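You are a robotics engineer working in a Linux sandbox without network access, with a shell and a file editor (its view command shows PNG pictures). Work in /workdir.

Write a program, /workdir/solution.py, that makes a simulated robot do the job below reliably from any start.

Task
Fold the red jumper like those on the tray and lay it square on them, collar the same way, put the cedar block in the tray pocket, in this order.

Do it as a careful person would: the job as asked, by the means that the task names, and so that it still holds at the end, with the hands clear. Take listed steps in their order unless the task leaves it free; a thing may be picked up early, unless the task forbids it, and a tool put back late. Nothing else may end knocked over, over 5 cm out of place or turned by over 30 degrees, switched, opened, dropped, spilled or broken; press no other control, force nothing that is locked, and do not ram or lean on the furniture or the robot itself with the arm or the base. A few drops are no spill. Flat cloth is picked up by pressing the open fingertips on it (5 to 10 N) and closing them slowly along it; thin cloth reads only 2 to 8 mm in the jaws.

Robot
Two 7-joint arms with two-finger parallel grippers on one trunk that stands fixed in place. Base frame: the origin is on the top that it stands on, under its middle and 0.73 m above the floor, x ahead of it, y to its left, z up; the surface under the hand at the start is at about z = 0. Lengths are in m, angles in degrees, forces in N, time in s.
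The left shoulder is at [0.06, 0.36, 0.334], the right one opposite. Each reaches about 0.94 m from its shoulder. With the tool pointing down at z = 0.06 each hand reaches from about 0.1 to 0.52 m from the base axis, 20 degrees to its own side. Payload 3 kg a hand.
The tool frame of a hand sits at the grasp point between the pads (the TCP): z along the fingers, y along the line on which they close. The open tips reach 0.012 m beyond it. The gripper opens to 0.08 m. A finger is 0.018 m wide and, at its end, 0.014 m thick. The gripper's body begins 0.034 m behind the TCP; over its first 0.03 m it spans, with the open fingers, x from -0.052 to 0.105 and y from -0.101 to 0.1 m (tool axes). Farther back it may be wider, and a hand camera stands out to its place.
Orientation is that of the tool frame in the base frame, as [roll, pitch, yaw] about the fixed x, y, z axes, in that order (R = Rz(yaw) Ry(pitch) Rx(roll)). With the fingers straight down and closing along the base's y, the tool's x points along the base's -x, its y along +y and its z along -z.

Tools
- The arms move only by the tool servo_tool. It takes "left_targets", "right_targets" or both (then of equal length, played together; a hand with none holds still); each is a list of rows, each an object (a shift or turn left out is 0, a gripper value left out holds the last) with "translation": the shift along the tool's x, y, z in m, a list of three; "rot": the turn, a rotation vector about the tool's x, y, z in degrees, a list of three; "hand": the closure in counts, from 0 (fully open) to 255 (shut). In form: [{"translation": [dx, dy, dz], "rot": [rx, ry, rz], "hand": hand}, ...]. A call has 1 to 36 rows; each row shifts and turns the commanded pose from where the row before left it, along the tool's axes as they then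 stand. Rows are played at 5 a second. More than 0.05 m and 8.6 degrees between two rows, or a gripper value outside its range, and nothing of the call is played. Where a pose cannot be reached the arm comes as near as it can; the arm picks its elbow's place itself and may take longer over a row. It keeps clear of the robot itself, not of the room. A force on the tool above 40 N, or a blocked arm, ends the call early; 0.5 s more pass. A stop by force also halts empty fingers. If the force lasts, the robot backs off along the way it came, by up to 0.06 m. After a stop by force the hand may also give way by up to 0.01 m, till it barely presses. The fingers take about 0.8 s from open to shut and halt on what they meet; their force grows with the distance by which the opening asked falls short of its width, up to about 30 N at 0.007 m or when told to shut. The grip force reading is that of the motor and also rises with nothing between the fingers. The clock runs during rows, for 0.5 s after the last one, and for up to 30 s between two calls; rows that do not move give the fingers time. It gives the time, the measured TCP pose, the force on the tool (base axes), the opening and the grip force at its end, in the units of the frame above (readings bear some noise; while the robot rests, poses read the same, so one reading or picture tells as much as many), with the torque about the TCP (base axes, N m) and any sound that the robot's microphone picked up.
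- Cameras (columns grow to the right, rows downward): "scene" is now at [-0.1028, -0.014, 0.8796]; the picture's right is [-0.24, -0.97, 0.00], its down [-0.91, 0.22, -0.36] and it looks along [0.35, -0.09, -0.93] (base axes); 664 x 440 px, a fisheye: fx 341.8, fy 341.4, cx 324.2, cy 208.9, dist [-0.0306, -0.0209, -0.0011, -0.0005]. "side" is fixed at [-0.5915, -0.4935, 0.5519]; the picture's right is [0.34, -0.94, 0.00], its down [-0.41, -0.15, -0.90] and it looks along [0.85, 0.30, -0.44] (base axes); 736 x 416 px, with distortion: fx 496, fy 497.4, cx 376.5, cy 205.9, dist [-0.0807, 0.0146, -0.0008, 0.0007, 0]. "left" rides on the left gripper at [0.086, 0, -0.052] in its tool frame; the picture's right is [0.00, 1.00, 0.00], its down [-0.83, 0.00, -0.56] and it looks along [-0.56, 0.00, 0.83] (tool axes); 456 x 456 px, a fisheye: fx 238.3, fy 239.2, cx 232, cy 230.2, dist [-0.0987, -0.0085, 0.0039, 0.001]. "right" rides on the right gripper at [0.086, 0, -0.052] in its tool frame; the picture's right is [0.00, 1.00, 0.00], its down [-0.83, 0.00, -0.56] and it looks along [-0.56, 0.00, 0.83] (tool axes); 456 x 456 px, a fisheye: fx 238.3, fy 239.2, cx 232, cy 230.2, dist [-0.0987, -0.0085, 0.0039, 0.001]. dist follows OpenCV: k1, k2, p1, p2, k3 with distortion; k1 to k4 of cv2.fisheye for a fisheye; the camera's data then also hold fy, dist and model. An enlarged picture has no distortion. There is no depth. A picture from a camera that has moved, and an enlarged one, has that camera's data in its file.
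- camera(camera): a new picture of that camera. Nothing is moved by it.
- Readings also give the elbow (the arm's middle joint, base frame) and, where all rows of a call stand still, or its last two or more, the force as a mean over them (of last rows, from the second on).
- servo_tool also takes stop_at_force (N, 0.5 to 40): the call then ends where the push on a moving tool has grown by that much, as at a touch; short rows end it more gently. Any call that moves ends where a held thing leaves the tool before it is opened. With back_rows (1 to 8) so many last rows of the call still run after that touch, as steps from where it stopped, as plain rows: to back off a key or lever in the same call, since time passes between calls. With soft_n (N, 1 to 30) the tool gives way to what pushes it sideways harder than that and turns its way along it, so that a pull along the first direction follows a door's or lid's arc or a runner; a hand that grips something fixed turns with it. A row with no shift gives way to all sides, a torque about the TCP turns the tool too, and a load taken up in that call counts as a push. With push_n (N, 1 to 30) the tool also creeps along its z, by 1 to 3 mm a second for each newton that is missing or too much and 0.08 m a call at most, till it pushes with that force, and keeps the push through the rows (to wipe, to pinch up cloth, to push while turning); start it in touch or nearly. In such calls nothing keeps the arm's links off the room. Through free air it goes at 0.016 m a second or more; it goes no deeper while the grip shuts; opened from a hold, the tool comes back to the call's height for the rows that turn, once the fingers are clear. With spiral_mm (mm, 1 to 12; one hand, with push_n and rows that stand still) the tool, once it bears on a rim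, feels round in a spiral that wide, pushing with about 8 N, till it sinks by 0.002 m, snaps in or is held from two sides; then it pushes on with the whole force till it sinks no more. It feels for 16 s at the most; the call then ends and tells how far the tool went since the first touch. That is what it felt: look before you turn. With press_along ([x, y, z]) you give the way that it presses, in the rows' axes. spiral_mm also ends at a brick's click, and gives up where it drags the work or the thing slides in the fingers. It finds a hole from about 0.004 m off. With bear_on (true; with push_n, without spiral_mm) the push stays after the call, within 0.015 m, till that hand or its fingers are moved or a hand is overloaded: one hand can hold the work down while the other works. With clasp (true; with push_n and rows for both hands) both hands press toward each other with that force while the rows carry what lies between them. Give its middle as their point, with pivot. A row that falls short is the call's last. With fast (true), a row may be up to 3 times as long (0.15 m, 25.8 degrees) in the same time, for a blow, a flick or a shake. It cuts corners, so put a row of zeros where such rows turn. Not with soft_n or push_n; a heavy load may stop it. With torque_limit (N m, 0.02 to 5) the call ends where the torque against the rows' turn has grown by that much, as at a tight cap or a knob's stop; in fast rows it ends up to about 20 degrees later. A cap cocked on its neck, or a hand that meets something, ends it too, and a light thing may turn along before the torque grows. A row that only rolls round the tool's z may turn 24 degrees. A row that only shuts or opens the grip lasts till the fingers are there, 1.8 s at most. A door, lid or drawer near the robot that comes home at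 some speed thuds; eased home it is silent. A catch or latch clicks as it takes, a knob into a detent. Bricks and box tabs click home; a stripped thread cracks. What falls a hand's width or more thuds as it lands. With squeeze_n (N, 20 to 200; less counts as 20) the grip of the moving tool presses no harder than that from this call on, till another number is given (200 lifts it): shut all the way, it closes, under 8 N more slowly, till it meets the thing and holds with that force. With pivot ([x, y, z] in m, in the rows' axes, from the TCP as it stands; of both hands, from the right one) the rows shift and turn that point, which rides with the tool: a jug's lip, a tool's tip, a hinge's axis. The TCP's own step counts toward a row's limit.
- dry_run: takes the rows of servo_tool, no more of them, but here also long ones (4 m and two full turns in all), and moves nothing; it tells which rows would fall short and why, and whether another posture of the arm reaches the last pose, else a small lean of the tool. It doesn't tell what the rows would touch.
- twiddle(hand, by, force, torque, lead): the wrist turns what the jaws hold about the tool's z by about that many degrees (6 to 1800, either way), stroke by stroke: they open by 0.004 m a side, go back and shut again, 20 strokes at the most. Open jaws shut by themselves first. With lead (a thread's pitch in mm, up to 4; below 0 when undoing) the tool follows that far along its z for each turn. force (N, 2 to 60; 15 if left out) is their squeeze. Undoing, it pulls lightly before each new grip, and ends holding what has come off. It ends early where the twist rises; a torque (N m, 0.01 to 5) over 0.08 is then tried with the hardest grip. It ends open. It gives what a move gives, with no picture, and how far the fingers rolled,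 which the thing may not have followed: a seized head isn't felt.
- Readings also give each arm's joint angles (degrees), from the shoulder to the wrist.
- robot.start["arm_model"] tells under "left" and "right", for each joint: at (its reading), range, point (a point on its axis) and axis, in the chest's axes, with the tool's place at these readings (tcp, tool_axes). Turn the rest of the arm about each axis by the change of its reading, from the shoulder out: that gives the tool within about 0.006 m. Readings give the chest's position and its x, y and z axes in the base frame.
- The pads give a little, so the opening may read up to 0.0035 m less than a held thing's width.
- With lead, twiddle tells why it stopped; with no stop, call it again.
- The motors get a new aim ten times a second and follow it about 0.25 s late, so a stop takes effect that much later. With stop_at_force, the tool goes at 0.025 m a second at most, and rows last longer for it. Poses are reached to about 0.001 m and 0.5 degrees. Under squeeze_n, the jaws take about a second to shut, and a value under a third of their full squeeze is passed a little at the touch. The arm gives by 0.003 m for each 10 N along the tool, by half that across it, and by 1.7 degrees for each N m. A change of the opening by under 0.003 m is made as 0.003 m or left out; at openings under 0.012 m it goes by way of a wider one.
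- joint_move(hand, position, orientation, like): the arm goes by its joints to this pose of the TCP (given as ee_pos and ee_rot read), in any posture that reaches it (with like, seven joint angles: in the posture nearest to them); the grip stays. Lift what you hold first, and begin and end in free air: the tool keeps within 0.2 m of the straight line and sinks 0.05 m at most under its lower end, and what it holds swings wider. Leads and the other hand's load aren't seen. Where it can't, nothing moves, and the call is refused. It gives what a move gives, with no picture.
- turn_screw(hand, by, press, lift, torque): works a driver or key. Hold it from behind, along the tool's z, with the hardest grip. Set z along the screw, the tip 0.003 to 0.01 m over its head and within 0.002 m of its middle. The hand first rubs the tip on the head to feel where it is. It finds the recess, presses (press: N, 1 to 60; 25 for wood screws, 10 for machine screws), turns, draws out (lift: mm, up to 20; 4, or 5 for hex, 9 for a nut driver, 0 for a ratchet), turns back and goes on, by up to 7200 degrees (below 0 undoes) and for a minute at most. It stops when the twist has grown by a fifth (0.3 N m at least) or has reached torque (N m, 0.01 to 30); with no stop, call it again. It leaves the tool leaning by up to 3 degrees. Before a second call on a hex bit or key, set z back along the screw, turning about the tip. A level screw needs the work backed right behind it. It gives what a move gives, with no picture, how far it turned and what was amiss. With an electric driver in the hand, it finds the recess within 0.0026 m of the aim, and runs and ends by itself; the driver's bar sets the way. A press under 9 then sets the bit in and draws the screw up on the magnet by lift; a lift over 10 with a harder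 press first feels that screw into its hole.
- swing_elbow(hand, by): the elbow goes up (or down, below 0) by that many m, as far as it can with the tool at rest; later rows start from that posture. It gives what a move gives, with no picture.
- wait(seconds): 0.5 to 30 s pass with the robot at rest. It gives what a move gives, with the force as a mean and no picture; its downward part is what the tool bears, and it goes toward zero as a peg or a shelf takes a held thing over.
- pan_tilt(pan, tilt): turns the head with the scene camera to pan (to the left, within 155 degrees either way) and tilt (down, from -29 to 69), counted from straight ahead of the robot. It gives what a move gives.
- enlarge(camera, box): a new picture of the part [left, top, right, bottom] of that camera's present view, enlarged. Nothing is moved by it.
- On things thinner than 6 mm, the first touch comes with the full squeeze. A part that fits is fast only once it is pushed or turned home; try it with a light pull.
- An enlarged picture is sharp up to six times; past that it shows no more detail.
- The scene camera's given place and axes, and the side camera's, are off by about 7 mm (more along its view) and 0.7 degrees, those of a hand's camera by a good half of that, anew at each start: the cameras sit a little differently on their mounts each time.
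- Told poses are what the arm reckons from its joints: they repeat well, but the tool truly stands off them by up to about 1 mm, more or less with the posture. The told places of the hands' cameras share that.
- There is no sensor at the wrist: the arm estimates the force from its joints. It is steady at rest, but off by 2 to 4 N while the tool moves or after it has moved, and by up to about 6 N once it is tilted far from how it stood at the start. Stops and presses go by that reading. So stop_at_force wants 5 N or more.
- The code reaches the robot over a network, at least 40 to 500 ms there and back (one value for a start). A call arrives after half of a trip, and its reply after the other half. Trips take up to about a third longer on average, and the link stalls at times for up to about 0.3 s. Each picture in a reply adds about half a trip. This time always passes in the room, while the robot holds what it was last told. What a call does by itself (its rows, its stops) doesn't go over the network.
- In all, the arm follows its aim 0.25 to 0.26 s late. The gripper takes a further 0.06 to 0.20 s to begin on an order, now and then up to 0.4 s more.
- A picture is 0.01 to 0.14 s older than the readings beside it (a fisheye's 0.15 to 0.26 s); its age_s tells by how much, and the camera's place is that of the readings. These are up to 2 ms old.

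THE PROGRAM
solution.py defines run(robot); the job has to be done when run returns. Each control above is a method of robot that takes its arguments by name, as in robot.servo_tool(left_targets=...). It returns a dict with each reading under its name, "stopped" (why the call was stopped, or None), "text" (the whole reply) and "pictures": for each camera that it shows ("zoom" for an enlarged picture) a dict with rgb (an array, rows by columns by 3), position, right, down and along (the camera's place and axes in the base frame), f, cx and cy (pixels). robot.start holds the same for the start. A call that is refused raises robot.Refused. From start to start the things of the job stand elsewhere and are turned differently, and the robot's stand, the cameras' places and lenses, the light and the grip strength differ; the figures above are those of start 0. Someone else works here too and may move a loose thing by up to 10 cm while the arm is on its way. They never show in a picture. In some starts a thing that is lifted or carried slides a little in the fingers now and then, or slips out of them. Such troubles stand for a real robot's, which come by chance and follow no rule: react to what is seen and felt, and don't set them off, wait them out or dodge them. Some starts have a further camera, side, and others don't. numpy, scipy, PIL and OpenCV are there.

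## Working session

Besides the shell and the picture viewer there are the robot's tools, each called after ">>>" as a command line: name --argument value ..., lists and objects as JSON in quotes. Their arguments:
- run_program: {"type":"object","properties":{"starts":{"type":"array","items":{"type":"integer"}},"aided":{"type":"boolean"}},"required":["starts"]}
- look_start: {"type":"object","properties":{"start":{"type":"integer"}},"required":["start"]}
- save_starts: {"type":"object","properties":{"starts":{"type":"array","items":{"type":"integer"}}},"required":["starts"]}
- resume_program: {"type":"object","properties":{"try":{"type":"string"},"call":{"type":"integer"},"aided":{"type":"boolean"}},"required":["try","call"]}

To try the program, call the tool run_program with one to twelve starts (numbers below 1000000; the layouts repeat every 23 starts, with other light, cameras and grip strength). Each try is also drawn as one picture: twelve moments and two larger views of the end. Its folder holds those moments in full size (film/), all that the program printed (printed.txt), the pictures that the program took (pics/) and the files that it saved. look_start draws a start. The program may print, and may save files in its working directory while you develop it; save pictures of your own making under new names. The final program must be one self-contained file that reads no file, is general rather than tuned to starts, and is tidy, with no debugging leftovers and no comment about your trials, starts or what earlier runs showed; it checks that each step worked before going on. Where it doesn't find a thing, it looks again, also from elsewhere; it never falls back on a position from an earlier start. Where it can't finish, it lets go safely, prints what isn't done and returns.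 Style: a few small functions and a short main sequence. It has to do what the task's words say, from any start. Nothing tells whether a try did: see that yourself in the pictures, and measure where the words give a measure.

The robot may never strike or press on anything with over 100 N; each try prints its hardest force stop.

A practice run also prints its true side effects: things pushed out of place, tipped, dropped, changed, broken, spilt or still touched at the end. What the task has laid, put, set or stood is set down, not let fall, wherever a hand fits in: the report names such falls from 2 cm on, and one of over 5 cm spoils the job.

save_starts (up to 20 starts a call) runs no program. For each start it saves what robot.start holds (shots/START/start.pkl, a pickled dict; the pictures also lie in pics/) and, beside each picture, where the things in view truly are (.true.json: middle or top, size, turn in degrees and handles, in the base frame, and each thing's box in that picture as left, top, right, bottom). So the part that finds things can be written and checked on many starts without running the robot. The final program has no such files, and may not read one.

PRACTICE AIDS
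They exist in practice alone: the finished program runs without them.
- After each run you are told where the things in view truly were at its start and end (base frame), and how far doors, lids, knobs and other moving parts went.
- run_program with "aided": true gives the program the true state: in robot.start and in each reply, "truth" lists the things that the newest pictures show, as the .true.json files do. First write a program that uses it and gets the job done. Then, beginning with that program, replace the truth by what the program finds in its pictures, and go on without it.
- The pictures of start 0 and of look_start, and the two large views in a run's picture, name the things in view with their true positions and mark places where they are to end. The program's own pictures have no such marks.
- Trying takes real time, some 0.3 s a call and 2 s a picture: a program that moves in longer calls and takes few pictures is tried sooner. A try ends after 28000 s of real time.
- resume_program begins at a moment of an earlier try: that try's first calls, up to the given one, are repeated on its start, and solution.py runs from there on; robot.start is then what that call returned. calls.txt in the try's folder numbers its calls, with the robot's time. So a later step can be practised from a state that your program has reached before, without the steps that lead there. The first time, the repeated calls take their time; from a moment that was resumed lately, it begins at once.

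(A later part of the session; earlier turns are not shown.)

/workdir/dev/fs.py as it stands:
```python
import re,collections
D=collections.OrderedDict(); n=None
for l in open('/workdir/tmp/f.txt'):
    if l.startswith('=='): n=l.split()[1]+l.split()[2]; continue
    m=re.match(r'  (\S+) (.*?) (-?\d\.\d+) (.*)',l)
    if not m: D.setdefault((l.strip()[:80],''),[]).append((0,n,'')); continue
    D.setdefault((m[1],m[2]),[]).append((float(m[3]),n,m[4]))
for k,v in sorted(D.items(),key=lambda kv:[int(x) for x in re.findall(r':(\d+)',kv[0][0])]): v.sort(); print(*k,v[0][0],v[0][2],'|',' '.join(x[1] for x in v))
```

```bash
cd /workdir; cat fin/b_see.py; cat fin/make.py
```

```text
class Frame:
    """Axes on the table: v runs along, u runs across toward the near arm's side."""

    def __init__(self, origin, along):
        self.origin, self.along = np.array(origin), unit(along)
        self.side = self.along[::-1] * (-1, 1) * np.sign(self.along[0])
        self.turn = heading(self.side) - 90

    def at(self, u, v):
        return self.origin + u * self.side + v * self.along

    def of(self, points):
        return (points - self.origin) @ np.array([self.side, self.along]).T


def project(pic, points):
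    """Where points show in a fisheye picture."""
    x, y, z = [(np.asarray(points) - pic["position"]) @ pic[axis] for axis in ("right", "down", "along")]
    r = np.hypot(x, y) + 1e-12
    angle = np.arctan2(r, z)
    spread = np.where(angle < 1.3, angle * np.polyval(np.r_[pic["dist"][3::-1], 1], angle ** 2), 100) / r if pic.get('model') == 'fisheye' else np.where(angle < 1.3, np.tan(angle), 100) / r  #dbg
    if False:  #dbg
      \spread = np.where(angle < 1.3, angle * np.polyval(np.r_[pic["dist"][3::-1], 1], angle ** 2), 100) / r
    return np.stack([pic["cx"] + pic["f"] * x * spread, pic["cy"] + pic.get("fy", pic["f"]) * y * spread], -1)


def largest(mask):
    n, labels, stats, _ = cv2.connectedComponentsWithStats(ndimage.binary_opening(mask, np.ones((3, 3))).astype(np.uint8))
    return labels == 1 + np.argmax(stats[1:, 4]) if n > 1 else labels > 0


def span(values):
    expect(len(values) > 10, "too little of it is seen")
    return np.percentile(values, [0.5, 99.5])


class Sight:
    """A picture as it would look from straight above the height z, sorted by colour against the table's wood."""

    def __init__(self, pic, z=0.003):
        pixels = project(pic, np.dstack([GRID, np.full(GRID.shape[:2], z)])).astype(np.float32)
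        rgb = cv2.remap(pic["rgb"], pixels[..., 0], pixels[..., 1], cv2.INTER_LINEAR)
        self.rgb = rgb  #dbg
        seen = rgb.max(-1) > 12
        r, g, b = np.log(cv2.GaussianBlur(rgb.astype(np.float32), (0, 0), 0.8) + 4).transpose(2, 0, 1)
        self.distance = np.linalg.norm(GRID - pic["position"][:2], axis=-1)
        sample = seen & (g - b > 0.25) & (r - g > 0.05) & (r - g < g - b) & (self.distance < 0.4)
        expect(sample.any(), "the table isn't in view")
        red, yellow, light = [c - np.median(c[sample]) for c in (r - g, g - b, g)]
        self.light, warm = light, red - 0.3 * yellow + 0.13 * np.minimum(light, 0)
        self.warm, self.yellow = warm, yellow  #dbg
        self.cedar = seen & (warm > 0.045) & (warm < 0.185) & (yellow > -0.22)
        self.wood = seen & (np.abs(red) < 0.2) & (yellow > -0.15) & (light > -0.45)
        self.grey = seen & (red < 0) & (yellow < -0.17)
        self.red = seen & (red - yellow > 0.42) & (red > 0.25) & (yellow < -0.08)
        self.brown = seen & (red > 0.17) & (light < -0.25) & ~self.red


class Cloth:
    """The red jumper's outline at the height z."""

    def __init__(self, pic, z=0.003):
        sight = Sight(pic, z)
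        self.pic, self.light = pic, sight.light
        self.mask = ndimage.binary_fill_holes(largest(ndimage.binary_closing(sight.red, np.ones((3, 3)))))
        self.points = GRID[self.mask]
        expect(len(self.points) * CELL ** 2 > 0.003, "the red jumper isn't in view")

    def tip(self):
        """A place on the narrow end that sticks out most from the heap, and the heading from it into the cloth."""
        depth = cv2.distanceTransform(self.mask.astype(np.uint8), cv2.DIST_L2, 5)
        full = cv2.GaussianBlur(self.mask.astype(np.float32), (0, 0), 0.015 / CELL)[self.mask]
        tip = self.points[np.argmax(np.linalg.norm(self.points - GRID[depth > 0.9 * depth.max()].mean(0), axis=1) - 0.1 * full)]
        inward = unit(self.points[np.linalg.norm(self.points - tip, axis=1) < 0.04].mean(0) - tip)
        return tip + 0.008 * inward, heading(inward)

    def cuff(self, way):
        """The middle of the end that reaches farthest that way, and the heading from it along the sleeve."""
        reach = self.points @ way
        gap = np.linalg.norm(self.points - self.points[reach > reach.max() - 0.002].mean(0), axis=1)
        expect(gap.max() > 0.11, "no sleeve is in view")
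        inward = unit(self.points[(gap > 0.06) & (gap < 0.11)].mean(0) - self.points[gap < 0.06].mean(0))
        depth = self.points[gap < 0.08] @ inward
        return self.points[gap < 0.08][depth < depth.min() + 0.03].mean(0), heading(inward)

    def body(self, f):
        """The frame on the middle of the fold, the doubled body's length at either side and its width at the far end."""
        for _ in range(2):
            u, v = f.of(self.points).T
            folds, tops = np.array([span(v[np.abs(u - at) < 0.015]) for at in (-0.06, 0.06)]).T
            sides = span(u[(v > tops.mean() - 0.035) & (np.abs(u) < 0.19)])
            f = Frame(f.at(sides.mean(), folds.mean()), f.along - f.side * (folds[1] - folds[0]) / 0.12)
        return f, tops - folds, np.ptp(sides)

    def lines(self, f, origin=(0, 0)):
        """How much darker than its surroundings each cell is, and its u and v."""
        return cv2.GaussianBlur(self.light, (0, 0), 3) - cv2.GaussianBlur(self.light, (0, 0), 0.7), *np.moveaxis(f.of(GRID) - origin, -1, 0)

    def shoulders_show(self, f):
        """Whether the sloping lines of the shoulders show on the doubled body."""
        dark, u, v = self.lines(f)
        rows = ((v + 0.45 * np.abs(u)) / CELL).astype(int)
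        contrast = [np.ptp(ndimage.mean(dark, rows * (np.abs(u - at) < 0.028), range(71, 94))) for at in (-0.085, 0.085)]
        log('shoulders', np.array(contrast))  #dbg
        return sum(contrast) > 0.11


def oblongs(mask):
    """The middle, the two sides (the longer first) and the heading of each patch that is a rectangle."""
    labels, _ = ndimage.label(ndimage.binary_opening(mask, np.ones((5, 5))))
    for label, part in enumerate(ndimage.find_objects(labels), 1):
        points = GRID[part][ndimage.binary_fill_holes(labels[part] == label)]
        middle, size, angle = cv2.minAreaRect(points.astype(np.float32))
        if len(points) * CELL ** 2 > 0.75 * np.prod(np.add(size, CELL)):
            yield middle, np.sort(size)[::-1], angle + 90 * (size[0] < size[1])


def find_block(pic, table):
    """The pose at which the cedar block is gripped, with its heading as the yaw: on the table, tray or pile."""
    for floor, level, darkest in ((0, 0.011, -1.0), (POCKET_FLOOR, 0.02, -0.5), (table.top, 0.02, -0.5)):
        sight = Sight(pic, floor + level)
        fits = [(np.abs(size - BLOCK - 0.005).max(), *middle, angle)
                for middle, size, angle in oblongs(sight.cedar & (sight.light > darkest) & (sight.distance < 0.42) & (GRID[..., 0] < table.edge))
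                if (np.abs(size - BLOCK - 0.009) < 0.016).all() and table.on_pile(middle) == (floor == table.top)]
        log('block', floor, np.array(sorted(fits)[:2]))  #dbg
        if fits:
            return pose(min(fits)[1:3], floor + BLOCK_GRIP, min(fits)[3])
    raise Trouble("the cedar block isn't in view")


def find_tray(pic):
    """The frame in the middle of the tray's pocket, whose v runs toward the pile."""
    points = GRID[largest(Sight(pic, POCKET_RIM).brown)]
    expect(len(points) * CELL ** 2 > 0.012, "the tray isn't in view")
    middle, size, angle = cv2.minAreaRect(points.astype(np.float32))
    along = toward(angle + 90 * (abs(size[0] - TRAY_WIDTH) < abs(size[1] - TRAY_WIDTH)))
    f = Frame(middle, along * np.sign((middle - points.mean(0)) @ along))
    u, v = f.of(points).T
    sides = span(u[v < span(v)[0] + 0.06])
    expect(abs(np.ptp(sides) - TRAY_WIDTH) < 0.025, "the tray's pocket isn't in full view")
    return Frame(f.at(sides.mean(), span(v)[0] + POCKET_IN), f.along)


class Table:
    """The table's far edge, the tray and the pile on it."""

    def __init__(self, pic):
        self.tray, sight = find_tray(pic), Sight(pic, PILE_WIDEST)
        self.edge = span(GRID[largest(Sight(pic).wood).sum(1) > 0.1 / CELL, 0, 0])[1]
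        top = largest(sight.grey & (np.abs(self.tray.of(GRID) - (0, 0.17)) < (0.11, 0.125)).all(-1))
        uv = self.tray.of(GRID[top])
        spans = np.array([span(c) for c in uv.T])
        self.spot, self.size = spans.mean(1), np.ptp(spans, axis=1) + 0.008
        expect(self.size.min() > 0.14, "the pile isn't in view")
        self.neckline = min((-1, 1), key=lambda end: sight.light[top][(np.abs(uv - self.spot - (0, 0.045 * end)) < 0.03).all(1)].mean())
        side = np.array([self.tray.at(TRAY_WIDTH / 2, v - POCKET_IN) for v in np.linspace(0, TRAY_LENGTH, 9)])
        self.rim = side[side[:, 0] >= min(0.22, side[:, 0].max()), 1].max()
        self.ahead, self.top = np.sign(self.pile().along[0]), PILE_TOP
        x = min(self.edge - 0.055, 0.38)
        side = np.array([self.tray.at(-TRAY_WIDTH / 2, v - POCKET_IN) for v in np.linspace(0, TRAY_LENGTH, 9)])
        self.park = np.array([x, max(side[np.argmin(np.abs(side[:, 0] - x)), 1] - 0.12, -0.35)])

    def pile(self):
        """The frame in the middle of the pile, whose v runs toward the collar."""
        return Frame(self.tray.at(*self.spot), self.tray.along * self.neckline)

    def on_pile(self, xy, margin=0.0):
        return (np.abs(self.pile().of(xy)) < self.size / 2 + margin).all(-1)

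    def in_pocket(self, xy):
        return (np.abs(self.tray.of(xy)) < (0.085, 0.022)).all()

    def ground(self, xy):
        on_tray = (np.abs(self.tray.of(xy) - (0, TRAY_LENGTH / 2 - POCKET_IN)) < np.array([TRAY_WIDTH, TRAY_LENGTH]) / 2 + 0.01).all(-1)
        return np.where(self.on_pile(xy, 0.01), self.top, POCKET_RIM * on_tray)


def search(b, hand, xy, find, height=0.42, yaw=None):
    """Look down at a place, and from round about it if need be, till find() makes sense of a picture."""
    b.go(other(hand), HOME[other(hand)])
    for left, shift in zip((3, 2, 1, 0), ((0, 0), (0.08, 0.05), (0, -0.2), (0, 0.2))):
        b.go(hand, view(np.add(xy, shift), height, 90 * (hand == FAR) if yaw is None else yaw))
        try:
            return find(b.snap(hand))
        except Trouble:
            log('NOT FOUND', traceback.format_exc()[-200:])  #dbg
            if not left:
                raise
# make.py [final] [NAME=VALUE ...]: lines ending in #dbg are dropped for the final; a line whose indent ends in "  \" belongs to a #dbg branch above it
import sys,re
src=''.join(open(f'/workdir/fin/{n}.py').read() for n in ('a_arms','b_see','c_job'))
final='final' in sys.argv
out=[]
for l in src.split('\n'):
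    m=re.match(r'^( *)  \\(.*)$',l)
    if l.rstrip().endswith('#dbg') and final: continue
    if m: l=m.group(1)+('' if final else '    ')+m.group(2)
    out.append(l)
src='\n'.join(out)
if not final:
    flags=dict(DRY='False',BLOCKS='True',VAR='K%2',REDO='False',TRIES='3'); flags.update(a.split('=',1) for a in sys.argv[1:] if '=' in a)
    src=src.replace("K = START // 23  #dbg","K = START // 23  #dbg\n"+'\n'.join(f'{k} = {v}' for k,v in flags.items()))
compile(src,'solution.py','exec')
open('/workdir/tmp/prog.py' if 'tmp' in sys.argv else '/workdir/solution.py','w').write(src)
print(len(out),'lines')
```

```bash
cd /workdir; cat fin/c_job.py
```

```text
def pinch(b, spots, width, floor=0.0, rows=6, steps=1, force=7):
    """Press the open fingertips on the cloth and close them along it."""
    for hand, p in spots.items():
        b.go(hand, p + 0.09 * UP)
    if DRY:  #dbg
        b.move({h: [p + UP * (0.07 if p[1] > 0.45 and p[0] < 0.42 else 0.01)] for h, p in spots.items()}, opening=width)  #dbg
        return b.fingers(list(spots), 0)  #dbg
    for again in (0, 1):
        b.move({h: [p] for h, p in spots.items()}, opening=width)
        b.play({h: [{"translation": [0, 0, 0]}] * (rows + 3 * again) for h in spots}, push_n=force)
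        for part in np.linspace(1, 0, steps + 1)[1:-1]:
            b.play({h: [{"hand": counts(width * part)}] + [{"translation": [0, 0, 0]}] * 4 for h in spots}, push_n=force)
        bare = {h: b.at(h)[2] < floor + 0.0138 - 0.0008 * again for h in spots}
        closing = [{"hand": counts(width * part)} for part in np.array([0.6, 0.3, 0]) / steps]
        if not b.play({h: [{"translation": [0, 0, -0.003 * bare[h]]}] + closing for h in spots}):
            b.fingers(list(spots), 0)
        spots = {h: p for h, p in spots.items() if not b.has_cloth(h)}
        if not spots:
            return
        log('MISSED', list(spots))  #dbg
        b.move({h: [p + 0.03 * UP] for h, p in spots.items()}, opening=width)
    raise Trouble("the fingers didn't catch the cloth")


def pair(b, middle, z, half, side, liked=(0, 0), yaws=None):
    """Poses of both hands at either side of a place, with one lean that is in reach of both."""
    leans = np.mgrid[-55:56:2.5, -40:41:2.5].reshape(2, -1).T
    if DRY: z = max(z, 0.09)  #dbg
    yaws = yaws or {h: heading(side) - 180 * (h == NEAR) for h in HANDS}
    poses = {h: pose(middle + SIDE[h] * half * side, z, yaws[h], -10 * SIDE[h] * side) for h in HANDS}
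    cost = np.linalg.norm(leans - liked, axis=1) + 1e4 * sum(b.strain(h, p, leans + p[4:]) for h, p in poses.items())
    return {h: p + np.r_[0, 0, 0, 0, leans[np.argmin(cost)]] for h, p in poses.items()}


def hanging_place(table):
    return np.array([np.clip(table.edge - 0.1, 0.35, 0.44), np.clip(table.rim + 0.18, 0.2, 0.33)])


def take_end(b, near, way=None):
    """Pinch an end of the jumper with the near hand, and tell by how much the hand is turned from the sleeve's way."""
    def find(pic):
        cloth = Cloth(pic, b.ground(near) + 0.005)
        return cloth.cuff(way or (0, 1)) if way or np.ptp(cloth.points[:, 1]) > 0.45 else cloth.tip()
    b.tag = 'heap'  #dbg
    (first, _), (xy, inward) = [search(b, NEAR, (max(near[0], 0.25), near[1]), find, 0.45, yaw) for yaw in (-90, 90)]
    log('end', first, xy, inward, b.truth()['own_corners'][:2, :2].ravel() if b.truth() else '')  #dbg
    if np.linalg.norm(first - xy) < 0.03:
        xy = (first + xy) / 2
    floor = PILE_TOP * (b.ground(xy) == PILE_TOP)
    pinch(b, {NEAR: b.stance(NEAR, xy, floor + 0.019, inward)}, 0.045, floor)
    return b.aim[NEAR][3] - inward


def pick_up(b, table):
    """Take the jumper by a cuff if one sticks out, else by the near corner of its fold."""
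    b.tag = 'where'  #dbg
    points = search(b, NEAR, (0.3, 0.4), Cloth, 0.45).points
    middle = points.mean(0)
    log('where', middle, np.ptp(points, axis=0))  #dbg
    if middle[1] > 0.5:
        return take_end(b, np.array([0.25, 0.6]))
    return take_end(b, middle, (table.ahead * (-0.6 if table.on_pile(middle) else 0.6), 1))


def trail(b, table, yaw):
    """Hang the jumper up and lower it sideways, so that its lowest end trails on the table; tells where that end is."""
    (x, y), here = hanging_place(table), b.aim[NEAR]
    first = np.clip(here[3], -130, 140)
    b.go(FAR, HOME[FAR])
    b.move({NEAR: [pose(0.8 * here[:2] + 0.2 * np.array([x, 0.52]), np.clip(here[2] + 0.23, 0.25, 0.45), first),
                   pose((x + 0.04, 0.52), 0.62, (yaw + first) / 2), pose((x, y - 0.08), HANG_HEIGHT, yaw)]}, rest=3)
    b.shot('hangscene', [x, y, 0.35], 0.3)  #dbg
    if b.truth(): log('hang yaw', yaw, 'neck off', wrap(heading(b.truth()['neck'][:2] - b.at(NEAR)[:2]) - (-10 if table.ahead > 0 else 190)), 'length', HANG_HEIGHT - b.truth()['own_corners'][:2, 2].min(), 'held', b.truth()['own_corners'][:2, 2].argmax())  #dbg
    b.move({NEAR: [pose((x, y + dy), z, yaw) for dy, z in ((-0.04, 0.73), (0.08, 0.71), (0.41, 0.42))]}, speed=0.18)
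    b.go(FAR, view((x - 0.02, y - 0.08), 0.3, 90, 5))
    b.tag = 'trail'  #dbg
    if DRY: return np.array([x, y - 0.03]), 90  #dbg
    expect(b.has_cloth(NEAR), "the jumper slipped out")
    with suppress(Trouble):
        return Cloth(b.snap(FAR), 0.008).cuff((0, -1))
    return b.at(NEAR)[:2], 90


def take_both_cuffs(b, table, yaw, swap):
    """If the jumper hangs short, the near hand takes its lowest end instead; an odd number of times swaps the cuffs."""
    x, y = hanging_place(table)
    for changes in range(5):
        xy, inward = trail(b, table, yaw)
        log('cuff', xy, 'beyond', xy[1] - y, inward)  #dbg
        if xy[1] < y + 0.1 and changes % 2 == swap:
            return pinch(b, {FAR: b.stance(FAR, xy, 0.019, inward, [0])}, 0.05)
        b.move({NEAR: [pose((x, y), 0.7, yaw), pose((x - 0.1, y + 0.48), 0.05, yaw)]}, speed=0.2)
        b.let_go([NEAR])
        take_end(b, np.array([x - 0.03, y + 0.2]), (0, -1))
    raise Trouble("no cuff was found")


def spread(b, table):
    """Stretch the jumper between its cuffs and lay it down doubled; the near hand keeps its hold."""
    (x, y), yaw = hanging_place(table), b.aim[NEAR][3]
    middle = max(table.rim + 0.2, 0.38 if table.ahead > 0 else 0.2)
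    first, last = (0.23, table.edge - 0.095) if table.ahead > 0 else (table.edge + 0.08, table.edge - 0.24)

    def both(part, z, half, lean=0):
        xy = {h: np.array([first + part * (last - first), middle + SIDE[h] * half]) for h in HANDS}
        if DRY: z = max(z, 0.09)  #dbg
        low = {h: table.ground(xy[h] + [(0, 0), (0.05, 0), (-lean / 270, 0)]).max() + 0.04 for h in HANDS}
        return {h: pose(xy[h], max(z, low[h]), yaw if h == NEAR else 90, (lean, 10 * (h == FAR))) for h in HANDS}
    b.move({NEAR: [pose((x, y + 0.41), 0.42, yaw), pose((x - 0.02, middle + 0.31), 0.4, yaw)],
            FAR: [pose((x, y - 0.1), 0.25, 90, (0, 15)), pose((x - 0.02, middle - 0.31), 0.4, 90, (0, 20))]})
    b.together(both(0, 0.34, 0.315))
    b.tr()  #dbg
    b.feel(both(0, 0.34, 0.385), 0.015)
    half = (b.at(NEAR)[1] - b.at(FAR)[1]) / 2 - 0.006
    log('taut', half); b.tr(); b.shot('T', [first, middle, 0.22])  #dbg
    if DRY: half = 0.35  #dbg
    else:  #dbg
      \expect(all(map(b.has_cloth, HANDS)), "a cuff slipped out")
    lean = 30 * (table.ahead > 0)
    b.together(both(0.07, 0.25, half), both(0.7, 0.105, half, 0.6 * lean), both(1, 0.045, half, lean), speed=0.15)
    b.tr()  #dbg
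    down, pile = both(0.87, 0.025, half - 0.008), table.pile()
    if table.on_pile(down[FAR][:2], 0.05):
        down[FAR][:3] = (*pile.at(*np.clip(pile.of(down[FAR][:2]), (-0.025, -0.01), (0.025, 0.01))), PILE_TOP + 0.04)
    b.together({h: p - 0.015 * UP for h, p in down.items()}, speed=0.12)
    b.let_go([FAR], 0.035)
    return Frame((last - 0.04 * table.ahead, middle), (-table.ahead, 0))


def lay_out(b, table):
    """Get the jumper to lie flat and doubled, sleeves out, with its lower half on top."""
    yaw, swap = 30 * table.ahead - 90 + pick_up(b, table), False
    for turn in (0, 40, 0, -40):
        try:
            take_both_cuffs(b, table, np.clip(wrap(yaw + turn + 19) - 19, -130, 92), swap)
            swap = False
            f = spread(b, table)
            b.go(FAR, view(f.at(-0.16, 0.09), 0.34, 90, -10))
            b.tag = 'Tlay'  #dbg
            if DRY: b.let_go([NEAR], 0.035); return f, 0.2, 0.25  #dbg
            cloth = Cloth(b.snap(FAR))
            f, lengths, hem = cloth.body(f)
            log('Tlay', f.origin, 'turn', f.turn, 'lengths', lengths, 'hem', hem, 'neck', *([f.of(b.truth()['neck'][:2]), b.truth()['neck'][2], 'cuff', b.truth()['own_corners'][:2, 1].argmax()] if b.truth() else '')); b.shot('Tzoom', [*f.at(0, 0.1), 0], 0.17, FAR)  #dbg
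            expect(0.175 < lengths.mean() < 0.23 and np.ptp(lengths) < 0.012 and 0.235 < hem < 0.285, "it didn't lie flat")
            swap = cloth.shoulders_show(f)
            expect(not swap, "its collar lay on top")
            b.let_go([NEAR], 0.035)
            return f, lengths.mean(), hem
        except Trouble as trouble:
            log('TROUBLE', traceback.format_exc()[-300:])  #dbg
            if not b.has_cloth(NEAR):
                raise
            print(f"Hanging the jumper up again: {trouble}")
            if b.width(FAR) < 0.02:
                b.let_go([FAR])
    raise Trouble("the jumper wouldn't lie flat")


def level_hem(b, f, length, hem):
    """Lift the hem and lay it just short of the collar, so that the body is folded in half."""
    half = hem / 2 - 0.017
    spots = {NEAR: b.stance(NEAR, f.at(half, length - 0.012), 0.019, f.turn - 90, (0, 180)),
             FAR: b.stance(FAR, f.at(-half, length - 0.012), 0.019, f.turn + 90, [0])}
    spots[FAR][4:] = 12 * toward(spots[FAR][3])
    b.go(FAR, spots[FAR] + 0.09 * UP)
    pinch(b, spots, 0.044)

    def both(v, z):
        return pair(b, b.inside(f.at(0, v)), z, half + 0.002, f.side, yaws={h: spots[h][3] for h in HANDS})
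    b.together(both(0.11, 0.14), both(0.03, 0.19), both(-0.02, 0.205), both(-0.06, 0.145), speed=0.13)
    b.tr(); b.shot('open', [*f.at(0, 0.07), 0], 0.22)  #dbg
    b.together(both(0.025, 0.125), both(0.088, 0.07), both(0.115, 0.026), speed=0.13)
    b.let_go(HANDS)
    b.tag = 'hem'  #dbg
    if DRY: search(b, NEAR, f.at(0, 0.06), Cloth); return Frame(f.at(0, -0.035), f.along), 0.175  #dbg
    cloth = search(b, NEAR, f.at(0, 0.06), Cloth)
    f, lengths, hem = cloth.body(f)
    log('hem', f.origin, 'turn', f.turn, 'lengths', lengths, 'hem', hem, 'neck', f.of(b.truth()['neck'][:2]) if b.truth() else '', 'caps', f.of(b.truth()['own_corners'][2:, :2]).ravel() if b.truth() else '')  #dbg
    expect(0.16 < lengths.mean() < 0.2 and np.ptp(lengths) < 0.02, "the body isn't folded in half")
    return f, lengths.mean()


def fold_sleeve(b, table, f, s):
    """Draw a sleeve across the body, which turns that side in with it, and leave its cuff beside the collar."""
    hand, xy = FAR if s < 0 and table.ahead < 0 else NEAR, f.at(s * 0.34, 0.05)
    level = table.ground(xy) + 0.008
    b.tag = 'cuffview'  #dbg
    if DRY: search(b, hand, xy, Cloth, level + 0.3, 0); xy, inward = (table.pile().at(0.025, 0.01), 100) if s < 0 and table.ahead < 0 else (f.at(s * 0.36, 0.03), -90 * s)  #dbg
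    else:  #dbg
      \xy, inward = search(b, hand, xy, lambda pic: Cloth(pic, level).cuff(s * f.side), level + 0.3, 0)
    floor = PILE_TOP * table.on_pile(xy)
    log('cuff', hand, xy, f.of(xy), inward, floor)  #dbg
    pinch(b, {hand: b.stance(hand, xy - 0.003 * toward(inward), floor + 0.019, wrap(2 * inward - 180) / 2, [0])}, 0.044, floor)
    if b.truth(): b.tr()  #dbg
    yaw = b.aim[hand][3]
    turn = np.clip(yaw + 120 * s * table.ahead, *((-180, 100) if hand == NEAR else (-40, 250))) - yaw

    def at(u, v, z, part):
        xy = b.inside(f.at(s * u, v))
        cramped = (xy[1] > 0.1 and xy[0] < 0.3) * min(1, z / 0.15 + 0.7 * (v < 0))
        if DRY: z = max(z, 0.09)  #dbg
        p = b.eased(hand, pose(xy, z, yaw + part * turn, (cramped * (-35 if hand == FAR else -50), 0)))
        p[:3] -= 0.012 * rotation(p)[:, 2]
        return p
    slack = 0.008 if s < 0 else 0.007 - 0.012 * table.ahead
    b.move({hand: [at(0.26, -0.015, 0.13 - slack / 2, 0.25), at(0.1, -0.025, 0.205 - slack, 0.55), at(-0.065, -0.03, 0.18 - slack, 0.7)]}, speed=0.15)
    b.tr(); b.shot('peel', [*f.at(0, 0.07), 0], 0.22)  #dbg
    b.move({hand: [at(-0.08, 0.03, 0.105, 0.8), at(-0.068, 0.1, 0.06, 1), at(-0.055, 0.13, 0.022, 1)]}, speed=0.12)
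    b.tr()  #dbg
    if not DRY:  #dbg
      \expect(b.has_cloth(hand), "a cuff slipped out")
    b.let_go([hand])


def measure_bundle(b, f, length):
    """The frame on the middle of the folded jumper's fold, and its length from there to the collar."""
    b.tag = 'two'  #dbg
    cloth = search(b, NEAR, f.at(0, 0.09), lambda pic: Cloth(pic, 0.012))
    if DRY: return f, 0.175  #dbg
    u, v = f.of(cloth.points).T
    sides = span(u[(v > 0.07) & (v < 0.12)])
    top = min(np.mean([span(v[np.abs(u - at) < 0.015])[1] for at in (-0.06, 0.06)]), length + 0.008)
    log('package', top, sides, np.ptp(sides), 'ends', span(u[v < 0.04]), span(u[v > 0.12]), 'v', span(v), 'height', b.truth()['top_z'] if b.truth() else '')  #dbg
    expect(0.16 < np.ptp(sides) < 0.218 and top > 0.16, "the folded jumper hasn't the pile's size")
    return Frame(f.at(sides.mean(), 0), f.along), top


def lay_on_pile(b, table, f, length):
    """Take the bundle by its collar end with both hands and turn it over onto the pile."""
    bite = 0.055 if table.ahead > 0 else 0.064
    free = length - 0.068
    pinch(b, {h: b.eased(h, pose(f.at(0.066 * SIDE[h], free + bite / 2), 0.028, heading(f.side) - 180 * (h == NEAR),
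                                 (13 - 10 * SIDE[h]) * f.side - (4.5 - 1.5 * table.ahead) * f.along)) for h in HANDS},
          bite, rows=10, steps=3, force=9)
    tips = np.array([f.of((b.at(h) + 0.012 * b.axes(h)[:, 2])[:2]) for h in HANDS])
    aside, half = tips[:, 0].mean(), np.ptp(tips[:, 0]) / 2 + 0.004
    log('tips', tips.ravel(), 'aside', aside, 'half', half)  #dbg
    b.together(*[pair(b, f.at(0, free + v), z, half, f.side, (-12, 10)) for v, z in ((0.005, 0.1), (-0.035, 0.2), (-0.015, 0.27))], speed=0.13)
    b.tr(); b.shot('carry', camera='side')  #dbg
    pile, skew = table.pile(), 0.009 + 0.004 * table.ahead

    def at(v, z, lean, u=0):
        xy = pile.at(aside + u, v)
        return pair(b, xy, PILE_TOP + z, half, pile.side, -pile.along * max(lean, min((0.22 - xy[0]) * 400, 45)) * (table.ahead > 0))
    start, end = -0.108 + 0.01 * table.ahead, free - length / 2 + 0.012
    b.together(at(0.04 * table.ahead - 0.04, 0.21, 15), at(start, free + 0.04, 25, skew), speed=0.15, rest=2)
    b.tr(); b.shot('over', camera='side')  #dbg
    b.together(at(start, free + 0.012, 25, skew), at(start + 0.04, free + 0.002, 25, skew), at(end - 0.025, 0.07, 25), at(end, 0.043, 25), speed=0.1)
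    b.tr(); b.shot('down', camera='side')  #dbg
    b.fingers(HANDS, 0.045)
    b.together(at(end + 0.01, 0.052, 20), at(end + 0.07, 0.05, 10), at(end + 0.08, 0.14, 10), speed=0.1)
    b.move({h: [pose((0.36, pile.origin[1] + 0.2 * SIDE[h]), 0.26, -70 * SIDE[h])] for h in HANDS})
    if b.truth(): check_pile(b, table, False)  #dbg


def pat(b, table):
    """Press the jumper flat on the pile, at its shoulders and between them."""
    pile = table.pile()
    spots = [b.stance(FAR, pile.at(u, v), PILE_TOP + 0.028, heading(pile.side), [0]) for u, v in ((0.055, 0.025), (0, -0.015), (-0.055, 0.025))]
    b.go(NEAR, HOME[NEAR])
    b.go(FAR, spots[0] + 0.06 * UP)
    b.move({FAR: [p + z * UP for p in spots for z in (0.04, 0, 0.04)] + [spots[-1] + 0.12 * UP]}, opening=0.055, speed=0.1)


def look_at_pile(b, table, find):
    x, y = table.pile().origin
    return search(b, FAR, (max(x, 0.25), y), find)


def check_pile(b, table, judge=True):
    """See that the jumper lies smooth and square on the pile, in its size, with the collar on top."""
    b.tag = 'final'  #dbg
    cloth, pile = look_at_pile(b, table, lambda pic: Cloth(pic, PILE_TOP + 0.016)), table.pile()
    edges = np.array([span(c) for c in pile.of(cloth.points).T])
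    size, off = np.ptp(edges, axis=1), edges - np.outer(table.size / 2, (-1, 1))
    dark, u, v = cloth.lines(pile, (edges[0].mean(), edges[1, 1]))
    inner = ndimage.binary_erosion(cloth.mask, iterations=5)
    log('FINAL size', size, 'pile', table.size, 'off', off.ravel(), 'fill', len(cloth.points) * CELL ** 2 / size.prod(), 'neck', float(np.percentile(dark[inner & (np.abs(u) < 0.03) & (v > -0.065)], 95)), 'shoulders', float(np.percentile(dark[inner & (np.abs(u) > 0.05) & (np.abs(v + 0.06) < 0.025)], 95)), 'truth', pile.of(b.truth()['corners'][:, :2]).ravel() if b.truth() else '', *([b.truth()['top_z'], b.truth()['centre'][2]] if b.truth() else [])); b.shot('finalzoom', [*table.pile().origin, 0.07], 0.14, FAR); b.shot('end', camera='side')  #dbg
    if not judge: return  #dbg
    expect(np.abs(off).max() < 0.024 and np.abs(size - table.size).max() < 0.028, "the jumper's edges are off those of the pile")
    expect(len(cloth.points) * CELL ** 2 > 0.88 * size.prod(), "the jumper isn't square")
    expect(np.percentile(dark[inner & (np.abs(u) > 0.05) & (np.abs(v + 0.06) < 0.025)], 95) < 0.063, "the jumper is crumpled")
    expect(np.percentile(dark[inner & (np.abs(u) < 0.03) & (v > -0.065)], 95) > 0.028, "the collar doesn't show")


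def put_jumper(b, table):
    f, length, hem = lay_out(b, table)
    if getattr(b, 'redo', 0): return  #dbg
    f, length = level_hem(b, f, length, hem)
    for s in (-1, 1):
        fold_sleeve(b, table, f, s)
    b.tag = 'tray2'  #dbg
    vars(table).update(vars(look_at_pile(b, table, Table)))
    log('table', table.edge, 'rim', table.rim, 'pile', table.pile().origin, table.pile().along, table.size)  #dbg
    lay_on_pile(b, table, *measure_bundle(b, f, length))
    pat(b, table)
    check_pile(b, table)


def first_in_reach(b, hand, poses, above):
    """The first of the poses that the hand can come down to from this far above, and leave again."""
    for p in poses:
        if b.clear(hand, p, p[None, 4:], -0.008)[0] and b.reaches(hand, [p + above * UP, p, p + above * UP, b.aim[hand]]):
            log('chosen', hand, p)  #dbg
            return p
    raise Trouble(f"the {b.name[hand]} hand can't get there with the block")


def look_for_block(b, table, near):
    b.tag = 'blockview'  #dbg
    return search(b, FAR, near, lambda pic: find_block(pic, table))


def take_block(b, table, hand, block, skews, leans):
    """Grip the block, by its sides (skew 0) or its ends (90), and lift it; tells how the hand leans to keep it level."""
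    b.go(other(hand), AWAY[other(hand)])
    entry = b.above(hand, block)
    b.go(hand, entry)
    grips = [(2 * min(abs(skew), abs(skew - 90) + 12) + lean + 2 * abs(tip) + 0.1 * abs(yaw - entry[3]), yaw, lean, tip)
             for skew in skews for yaw in block[3] + skew + np.array([-360, -180, 0, 180]) if abs(yaw - entry[3]) < 115
             for lean in leans for tip in (0, 10, -10)[:len(leans)]]
    p = first_in_reach(b, hand, [pose(block, block[2], yaw, tip * toward(yaw + 90) - lean * toward(yaw))
                                 for _, yaw, lean, tip in sorted(grips)], 0.06)
    b.move({hand: [p + 0.06 * UP]}, opening=0.08)
    b.tag = 'block'  #dbg
    with suppress(Trouble):
        block = find_block(b.snap(hand), table)
    if b.truth('cedar block'): log('block true', b.truth('cedar block')['centre'], b.truth('cedar block')['yaw'])  #dbg
    expect(np.linalg.norm(block[:3] - p[:3]) < 0.02, "the block isn't where it was")
    for aside in (0, 0.005, -0.005):
        p[:2] = block[:2] + aside * toward(p[3] + 90)
        b.move({hand: [p + 0.025 * UP]})
        if b.feel({hand: p}) or b.at(hand)[2] < p[2] + 0.004:
            b.fingers([hand], 0)
            b.move({hand: [p + 0.06 * UP, entry]}, speed=0.18)
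            expect(b.width(hand) > 0.015, "the fingers missed the block")
            return -p[4:] @ toward(p[3])
        b.move({hand: [b.aim[hand] + 0.015 * UP]})
    raise Trouble("the fingers landed on the block")


def set_block(b, hand, places):
    """Carry the block to the first of the poses that is in reach, lower it till it stands, and let go."""
    p = first_in_reach(b, hand, places, 0.14)
    b.move({hand: [p + 0.14 * UP, p + 0.035 * UP]}, speed=0.18)
    expect(b.width(hand) > 0.015, "the block slipped out")
    for _ in range(2):
        if b.at(hand)[2] > p[2] + 0.015:
            b.feel({hand: p - 0.002 * UP})
    expect(b.at(hand)[2] < p[2] + 0.018, "the block didn't come down all the way")
    b.let_go([hand], min(b.width(hand) + 0.025, 0.08), 0.14)
    b.go(hand, HOME[hand])


def park_block(b, table, block=None):
    """Move the block out of the jumper's way, to where it is easy to take by its ends."""
    block = look_for_block(b, table, (0.27, 0.05)) if block is None else block
    hand = NEAR if block[1] > min(0, 0.15 - 1.3 * block[0]) else FAR
    lean = take_block(b, table, hand, block, (0, 15, -15, 30, -30, 40, -40, 90), range(0, 45, 5))
    yaws = b.aim[hand][3] + np.array([0, 30, -30, 60, -60, 90, -90, 120])
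    set_block(b, hand, [pose(table.park, BLOCK_GRIP, yaw, -lean * toward(yaw)) for yaw in yaws])


def pocket_block(b, table):
    """Take the block by its ends, set it down in the tray's pocket and see that it lies there."""
    block = look_for_block(b, table, table.park)
    if table.in_pocket(block[:2]):
        return
    if np.linalg.norm(block[:2] - table.park) > 0.04:
        park_block(b, table, block)
        block = look_for_block(b, table, table.park)
    hand = FAR if table.ahead > 0 else NEAR
    take_block(b, table, hand, block, [90], [0])
    yaw = wrap(heading(table.tray.along) + 90 * SIDE[hand]) - 90 * SIDE[hand]
    set_block(b, hand, [pose(table.tray.at(u, 0), BLOCK_GRIP + POCKET_FLOOR, yaw + turn) for turn in (0, 12, -12) for u in (0, -0.04, 0.04)])
    expect(table.in_pocket(look_for_block(b, table, b.inside(table.tray.origin))[:2]), "the block isn't in the pocket")


def face_jumper(b):
    """Turn to the side that the jumper lies on; the side that the hands start on is searched first."""
    side = 1 if b.at(NEAR)[1] + b.at(FAR)[1] > 0 else -1
    b.tag = 'side'  #dbg
    try:
        b.face(side)
        search(b, NEAR, (0.3, 0.6), Cloth)
    except Trouble:
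        b.face(-side)
        search(b, NEAR, (0.3, 0.6), Cloth)


def attempt(b, times, step, *arguments):
    for left in reversed(range(times)):
        try:
            return step(b, *arguments)
        except Trouble as trouble:
            log('TROUBLE', traceback.format_exc()[-400:])  #dbg
            b.put_down()
            if not left:
                raise


def run(robot):
    b = Arms(robot)
    try:
        face_jumper(b)
        b.call("pan_tilt", pan=0, tilt=60)
        b.tag = 'tray'  #dbg
        table = search(b, FAR, (0.27, 0), Table)
        log('table', table.edge, 'rim', table.rim, 'pile', table.pile().origin, table.pile().along, table.size)  #dbg
        b.wall, b.ground = table.edge + 0.008 if table.edge > 0.55 else np.inf, table.ground
        b.free = {NEAR: (0.33, table.rim + 0.22), FAR: table.park}
        b.reach = FULL_REACH
        attempt(b, 6, park_block, table)
        b.reach = EASY_REACH
        b.call('pan_tilt', pan=b.mirror[1] * 35, tilt=60); b.shot('scene')  #dbg
        try:
            attempt(b, TRIES, put_jumper, table)
        except Trouble as trouble:
            print(f"Not done: the jumper doesn't lie neatly on the pile ({trouble})")
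        if REDO: b.redo = 1; log('REDO'); attempt(b, 1, put_jumper, table); return  #dbg
        table.top, b.reach = PILE_TOP + 0.04, FULL_REACH
        if not BLOCKS: return  #dbg
        b.call('pan_tilt', pan=0, tilt=60)  #dbg
        attempt(b, 6, pocket_block, table)
    except Trouble as trouble:
        log('GAVE UP', traceback.format_exc()[-600:]); b.shot('end', camera='side'); b.shot('end')  #dbg
        print(f"Not done: {trouble}")
```

```bash
cd /workdir; export OMP_NUM_THREADS=1; python3 fin/make.py tmp DRY=True; time python3 dev/fake.py all > tmp/f.txt 2>&1; python3 dev/fs.py | tail -40; grep -n -B3 -A3 "Not done" tmp/f.txt; cat dev/fake.py | head -150
```

```text
986 lines
lay_on_pile:809 SWING near 0.0 [[0.09, -0.0, 0.2], [0.13, -0.13, 0.2]] | 0A
lay_on_pile:814 SWING far 0.0 [[0.18, -0.06, 0.2], [0.17, -0.19, 0.2]] | 8B
lay_on_pile:814 SWING near 0.0 [[0.19, -0.01, 0.2], [0.21, -0.14, 0.2]] | 15B
lay_on_pile:815 SWING near 0.0 [[0.36, 0.12, 0.26], [0.36, -0.28, 0.26]] | 12B 13A 14A 17B 19B 21A 22A 2B 3B 5A 6B 7A 8B 9A
face_jumper:948/search:553 SWING far 0.0 [[0.4, 0.45, 0.29], [0.4, -0.28, 0.24]] | 13A
face_jumper:948/search:553 near backwall -0.013 [[0.34, 0.4, 0.3], [0.48, 0.09, 0.32]] | 19B
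face_jumper:948/search:555 near backwall -0.013 [[0.34, 0.4, 0.3], [0.4, -0.28, 0.24]] | 19B
# fake.py [layouts] : kinematic dry simulation of tmp/prog.py (built with DRY=True); V=1 prints every call
import os,sys,json,re,inspect,collections
os.chdir('/workdir/tmp'); src=open('/workdir/tmp/prog.py').read().replace('if DRY: z = max(z, 0.09)','pass').replace('(0.07 if p[1] > 0.45 and p[0] < 0.42 else 0.01)','-0.004')
for a in sys.argv[2:]:
    x,y=a.split('=>'); assert x in src,x; src=src.replace(x,y)
exec(compile(src,'prog','exec')); _n=__name__; __name__='x'; exec(open('/workdir/dev/col.py').read()); __name__=_n
EDGE={0:.625,1:.632,2:.463,3:.469,4:.621,5:.622,7:.63,8:.417,9:.636,10:.629,12:.473,13:.627,14:.634,15:.463,16:.627,18:.619,19:.469,20:.64,21:.631,6:0.45,17:0.45}
FB=(2,3,6,8,12,15,17,19); T25=np.linspace(0,1,12)[:,None]; V=int(os.environ.get('V',0))
LO,HI=np.array(M['left']['range']).T
def null(h,q):
    x,R,P,A=fk(h,q); J=np.vstack([np.cross(A,x-P).T,A.T]); return np.linalg.svd(J)[2][-1],x,R,P
def climb(h,q,cost,step=3):
    _,x,R,_=null(h,q)
    for _ in range(70):
        n=null(h,q)[0]; c=[ik(h,x,R,q+s*step*n,4) for s in (1,-1)]; c=[k for k,e in c if e<1e-3]
        if not c: break
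        best=min(c,key=cost)
        if cost(best)>=cost(q)-1e-6: break
        q=best
    return q
class Fake:
    class Refused(Exception): pass
    def __init__(s,n):
        s.n=n; st=pickle.load(open(f'/workdir/shots/{n}/start.pkl','rb')); s.q={h:np.array(st[h+'_joint angles']) for h in ('left','right')}
        s.B=n in FB; s.near='left' if s.B else 'right'; s.m=np.array([1,1 if s.B else -1,1]); s.t=0; s.w={'left':0.08,'right':0.08}; s.bad=collections.OrderedDict(); s.k=0
        s.start={**st,**s.reply(),'pictures':{}}; s.edge=EDGE.get(n,0.625)
        s.things={t['name']:t for f in ('scene','left','right','side') if os.path.exists(f'/workdir/shots/{n}/pics/000_{f}.true.json') for t in json.load(open(f'/workdir/shots/{n}/pics/000_{f}.true.json'))['things']}
    def reply(s,text=''):
        r={'time':s.t,'stopped':None,'text':text,'chest position':[0,0,0.334]}
        for h,q in s.q.items():
            x,R,P,A=fk(h,q); r.update({h+'_ee_pos':x,h+'_ee_rot':Rot.from_matrix(R).as_euler('xyz',degrees=True),h+'_gripper_width':s.w[h],h+'_force':[0,0,0],h+'_joint angles':q,h+'_elbow':P[3]})
        return r
    def where(s):
        f=[x for x in inspect.stack(0) if x.filename=='prog' and 'self' not in x.frame.f_locals and x.function not in('run','attempt','put_jumper','<listcomp>','<lambda>')]
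        return '/'.join(f'{x.function}:{x.lineno}' for x in f[:2][::-1])
    def flag(s,what,val,q):
        key=(s.at,what)
        if key not in s.bad or val<s.bad[key][0]: s.bad[key]=(val,{h:(v.round().astype(int).tolist()) for h,v in q.items()},[(fk(h,q[h])[0]*s.m).round(2).tolist() for h in (s.near,s.far)])
    def test(s,q):
        s.far='right' if s.near=='left' else 'left'
        C={h:{k:(a[0]+T25*(a[1]-a[0]))*s.m for k,a in caps(h,q[h]).items()} for h in q}; RAD=dict(upper=0.075,fore=0.065,w56=0.075,w7=0.06,palm=0.04,cam=0.035)
        d,i,j=min((np.linalg.norm(a[:,None]-b[None],axis=2).min()-RAD[i]-RAD[j],i,j) for i,a in C[s.near].items() for j,b in C[s.far].items())
        if d<0.025: s.flag(f'arms {i}-{j}',d,q)
        for h,name in ((s.near,'near'),(s.far,'far')):
            up=fk(h,q[h])[2][2]
            if s.B and up[0]<-0.13: s.flag(name+' backwall',up[0]+0.17,q)
            for k,a in C[h].items():
                if not s.B and k not in('palm','cam') and a[:,0].max()+RAD[k]>s.edge+0.02: s.flag(f'{name} {k} wall',s.edge+0.03-a[:,0].max()-RAD[k],q)
                dm=np.linalg.norm(a[:,:2]-(-0.1,0),axis=1).min()-RAD[k]-0.05
                if dm<0.02 and not ('block' in s.at and k in('palm','cam','w7')): s.flag(f'{name} {k} mast',dm,q)
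    def rows(s,q,kw,test):
        q=dict(q); tg={h:kw[h+'_targets'] for h in q if h+'_targets' in kw}; P={h:fk(h,q[h])[:2] for h in tg}; short=0
        for i in range(len(next(iter(tg.values())))):
            for h in tg:
                r=tg[h][i]; x,R=P[h]; d=np.array(r.get('translation',[0,0,0])); w=np.array(r.get('rot',[0,0,0]),float)
                n=int(max(np.linalg.norm(d)/0.03,np.linalg.norm(w)/5))+1
                for k in range(1,n+1): q[h],e=ik(h,x+R@d*k/n,R@Rot.from_rotvec(w*k/n,degrees=True).as_matrix(),q[h],8)
                P[h]=x+R@d,R@Rot.from_rotvec(w,degrees=True).as_matrix(); short=max(short,e)
                if test and 'hand' in r: s.w[h]=0.08*(1-r['hand']/255) if r['hand']<255 else (0.032 if 'block' in s.at else 0.005)
                if test and e>0.004: s.flag(('near' if h==s.near else 'far')+' short',-e,q)
            if test: s.test(q); s.t+=0.2
        return q,short
    def said(s,name):
        if V: print(name[:5],s.at,*[f"{(fk(h,s.q[h])[0]*s.m).round(2)} {s.q[h].round().astype(int)}" for h in (s.near,'right' if s.near=='left' else 'left')])
    def servo_tool(s,**kw):
        s.at=s.where(); s.q,_=s.rows(s.q,kw,True); s.t+=0.7; s.said('servo'); return s.reply()
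    def dry_run(s,**kw):
        return {'text':'every row is in reach' if s.rows(s.q,kw,False)[1]<0.004 else 'short'}
    def joint_move(s,hand,position,orientation,like):
        s.at=s.where(); q,e=ik(hand,np.array(position),Rot.from_euler('xyz',orientation,degrees=True).as_matrix(),np.clip(like,LO if hand=='left' else np.array(M['right']['range'])[:,0],np.array(M[hand]['range'])[:,1]))
        if e>0.003: s.flag('joint refused',0,s.q); raise s.Refused('no')
        q=climb(hand,q,lambda k:np.linalg.norm(k-like))
        for k in np.linspace(s.q[hand],q,12): s.test({**s.q,hand:k})
        s.q[hand]=q; s.t+=3; s.said('joint'); return s.reply()
    def swing_elbow(s,hand,by):
        s.at=s.where(); z=fk(hand,s.q[hand])[2][3][2]+by; s.q[hand]=climb(hand,s.q[hand],lambda k:abs(fk(hand,k)[2][3][2]-z)); s.test(s.q); s.t+=1.5; s.flag('SWING '+('near' if hand==s.near else 'far'),0,s.q); s.said('swing'); return s.reply()
    def pan_tilt(s,**k): return s.reply()
log=save=lambda *a:None
Arms.snap=Arms.show=lambda s,h:None
_Table=Table
def sim(n):
    global Table,Cloth,find_block,check_pile
    r=Fake(n); th=r.things; m=r.m[:2]
    pocket=np.array(th['tray pocket']['top'][:2])*m; along=toward(th['tray pocket']['yaw']+90)*m; along*=np.sign(along[0])*(1 if r.B else -1)
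    t=_Table.__new__(_Table); t.tray=Frame(pocket,along); t.edge=r.edge; t.spot=np.array([0,0.176]); t.size=np.array([0.185,0.185]); t.neckline=-1
    body=inspect.cleandoc(src[src.index('        side = np.array([self.tray.at(TRAY'):src.index('    def pile(self)')].join(['\n','']))
    exec(body,globals(),{'self':t}) if False else exec(body,{**globals(),'self':t})
    Table=lambda pic:t
    c=np.array(th['red jumper']['own_corners'][1][:2])*m; mid=np.array(th['red jumper']['centre'][:2])*m
    class Cloth:
        def __init__(s,*a): s.points=np.array([c,mid])
        def tip(s): return c+0.01*unit(mid-c),heading(mid-c)
    state={'p':pose(np.array(th['cedar block']['centre'][:2])*m,BLOCK_GRIP,th['cedar block']['yaw']*m[1])}
    def find_block(pic,table): return state['p'].copy()
    lg=Arms.let_go
    def let_go(s,hands,width=0.03,rise=0.09):
        if width>0.05: state['p']=pose(s.aim[hands[0]],BLOCK_GRIP,s.aim[hands[0]][3])
        lg(s,hands,width,rise)
    Arms.let_go=let_go; check_pile=lambda b,table,j=0:search(b,FAR,(max(table.pile().origin[0],0.25),table.pile().origin[1]),lambda p:0)
    run(r); Arms.let_go=lg
    out=[f'== {n} {"AB"[r.B]} t={r.t:.0f} pile {t.pile().origin.round(2)} {heading(t.pile().along):.0f}']
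    for (at,what),(v,q,p) in r.bad.items():
        if re.search(os.environ.get('F','.'),at+' '+what) and v<float(os.environ.get('T',0.012)): out.append(f'  {at} {what} {v:.3f} {p}'+(f' {list(q.values())}' if os.environ.get('Q') else ''))
    return '\n'.join(out)
import multiprocessing as mp
L=[int(v) for v in sys.argv[1].split(',')] if sys.argv[1]!='all' else sorted(range(23),key=lambda n:n in FB)
with mp.get_context('fork').Pool(2) as pool:
    for o in pool.imap(sim,L): print(o,flush=True)
real	0m49.124s
user	1m32.313s
sys	0m0.228s
```

```bash
cd /workdir; grep -n -i "done\|can't" tmp/f.txt; grep -c "==" tmp/f.txt; tail -30 tmp/f.txt | cut -c1-200; nproc; free -g
```

```text
23
  face_jumper:948/search:553 SWING far 0.000 [[0.4, 0.45, 0.29], [0.4, -0.28, 0.24]]
  lay_on_pile:815 SWING near 0.000 [[0.36, 0.24, 0.26], [0.36, -0.16, 0.26]]
== 14 A t=293 pile [0.22 0.06] -12
  lay_on_pile:815 SWING near 0.000 [[0.36, 0.26, 0.26], [0.36, -0.14, 0.26]]
== 16 A t=274 pile [0.22 0.08] -12
== 18 A t=299 pile [ 0.2  -0.09] -21
== 20 A t=294 pile [ 0.2 -0.1] 15
== 21 A t=296 pile [0.21 0.01] -13
  lay_on_pile:815 SWING near 0.000 [[0.36, 0.21, 0.26], [0.36, -0.19, 0.26]]
== 22 A t=292 pile [ 0.2  -0.03] 3
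  lay_on_pile:815 SWING near 0.000 [[0.36, 0.17, 0.26], [0.36, -0.23, 0.26]]
== 2 B t=266 pile [ 0.32 -0.04] -174
  lay_on_pile:815 SWING near 0.000 [[0.36, 0.16, 0.26], [0.36, -0.24, 0.26]]
== 3 B t=261 pile [ 0.29 -0.05] 173
  lay_on_pile:815 SWING near 0.000 [[0.36, 0.15, 0.26], [0.36, -0.25, 0.26]]
== 6 B t=262 pile [ 0.33 -0.05] 176
  lay_on_pile:815 SWING near 0.000 [[0.36, 0.15, 0.26], [0.36, -0.25, 0.26]]
== 8 B t=265 pile [ 0.29 -0.13] 178
  lay_on_pile:814 SWING far 0.000 [[0.18, -0.06, 0.2], [0.17, -0.19, 0.2]]
  lay_on_pile:815 SWING near 0.000 [[0.36, 0.07, 0.26], [0.36, -0.33, 0.26]]
== 12 B t=264 pile [ 0.31 -0.08] 175
  lay_on_pile:815 SWING near 0.000 [[0.36, 0.12, 0.26], [0.36, -0.28, 0.26]]
== 15 B t=261 pile [ 0.31 -0.06] -170
  lay_on_pile:814 SWING near 0.000 [[0.19, -0.01, 0.2], [0.21, -0.14, 0.2]]
== 17 B t=258 pile [ 0.33 -0.04] 178
  lay_on_pile:815 SWING near 0.000 [[0.36, 0.16, 0.26], [0.36, -0.24, 0.26]]
== 19 B t=263 pile [ 0.29 -0.05] 177
  face_jumper:948/search:553 near backwall -0.013 [[0.34, 0.4, 0.3], [0.48, 0.09, 0.32]]
  face_jumper:948/search:555 near backwall -0.013 [[0.34, 0.4, 0.3], [0.4, -0.28, 0.24]]
  lay_on_pile:815 SWING near 0.000 [[0.36, 0.15, 0.26], [0.36, -0.25, 0.26]]
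2
               total        used        free      shared  buff/cache   available
Mem:               3           0           3           0           0           3
Swap:              0           0           0
```

```bash
cd /workdir; python3 fin/make.py TRIES=1 REDO="K%2"; rm -rf fin_033; cp -r fin fin_033
```

```text
986 lines
```

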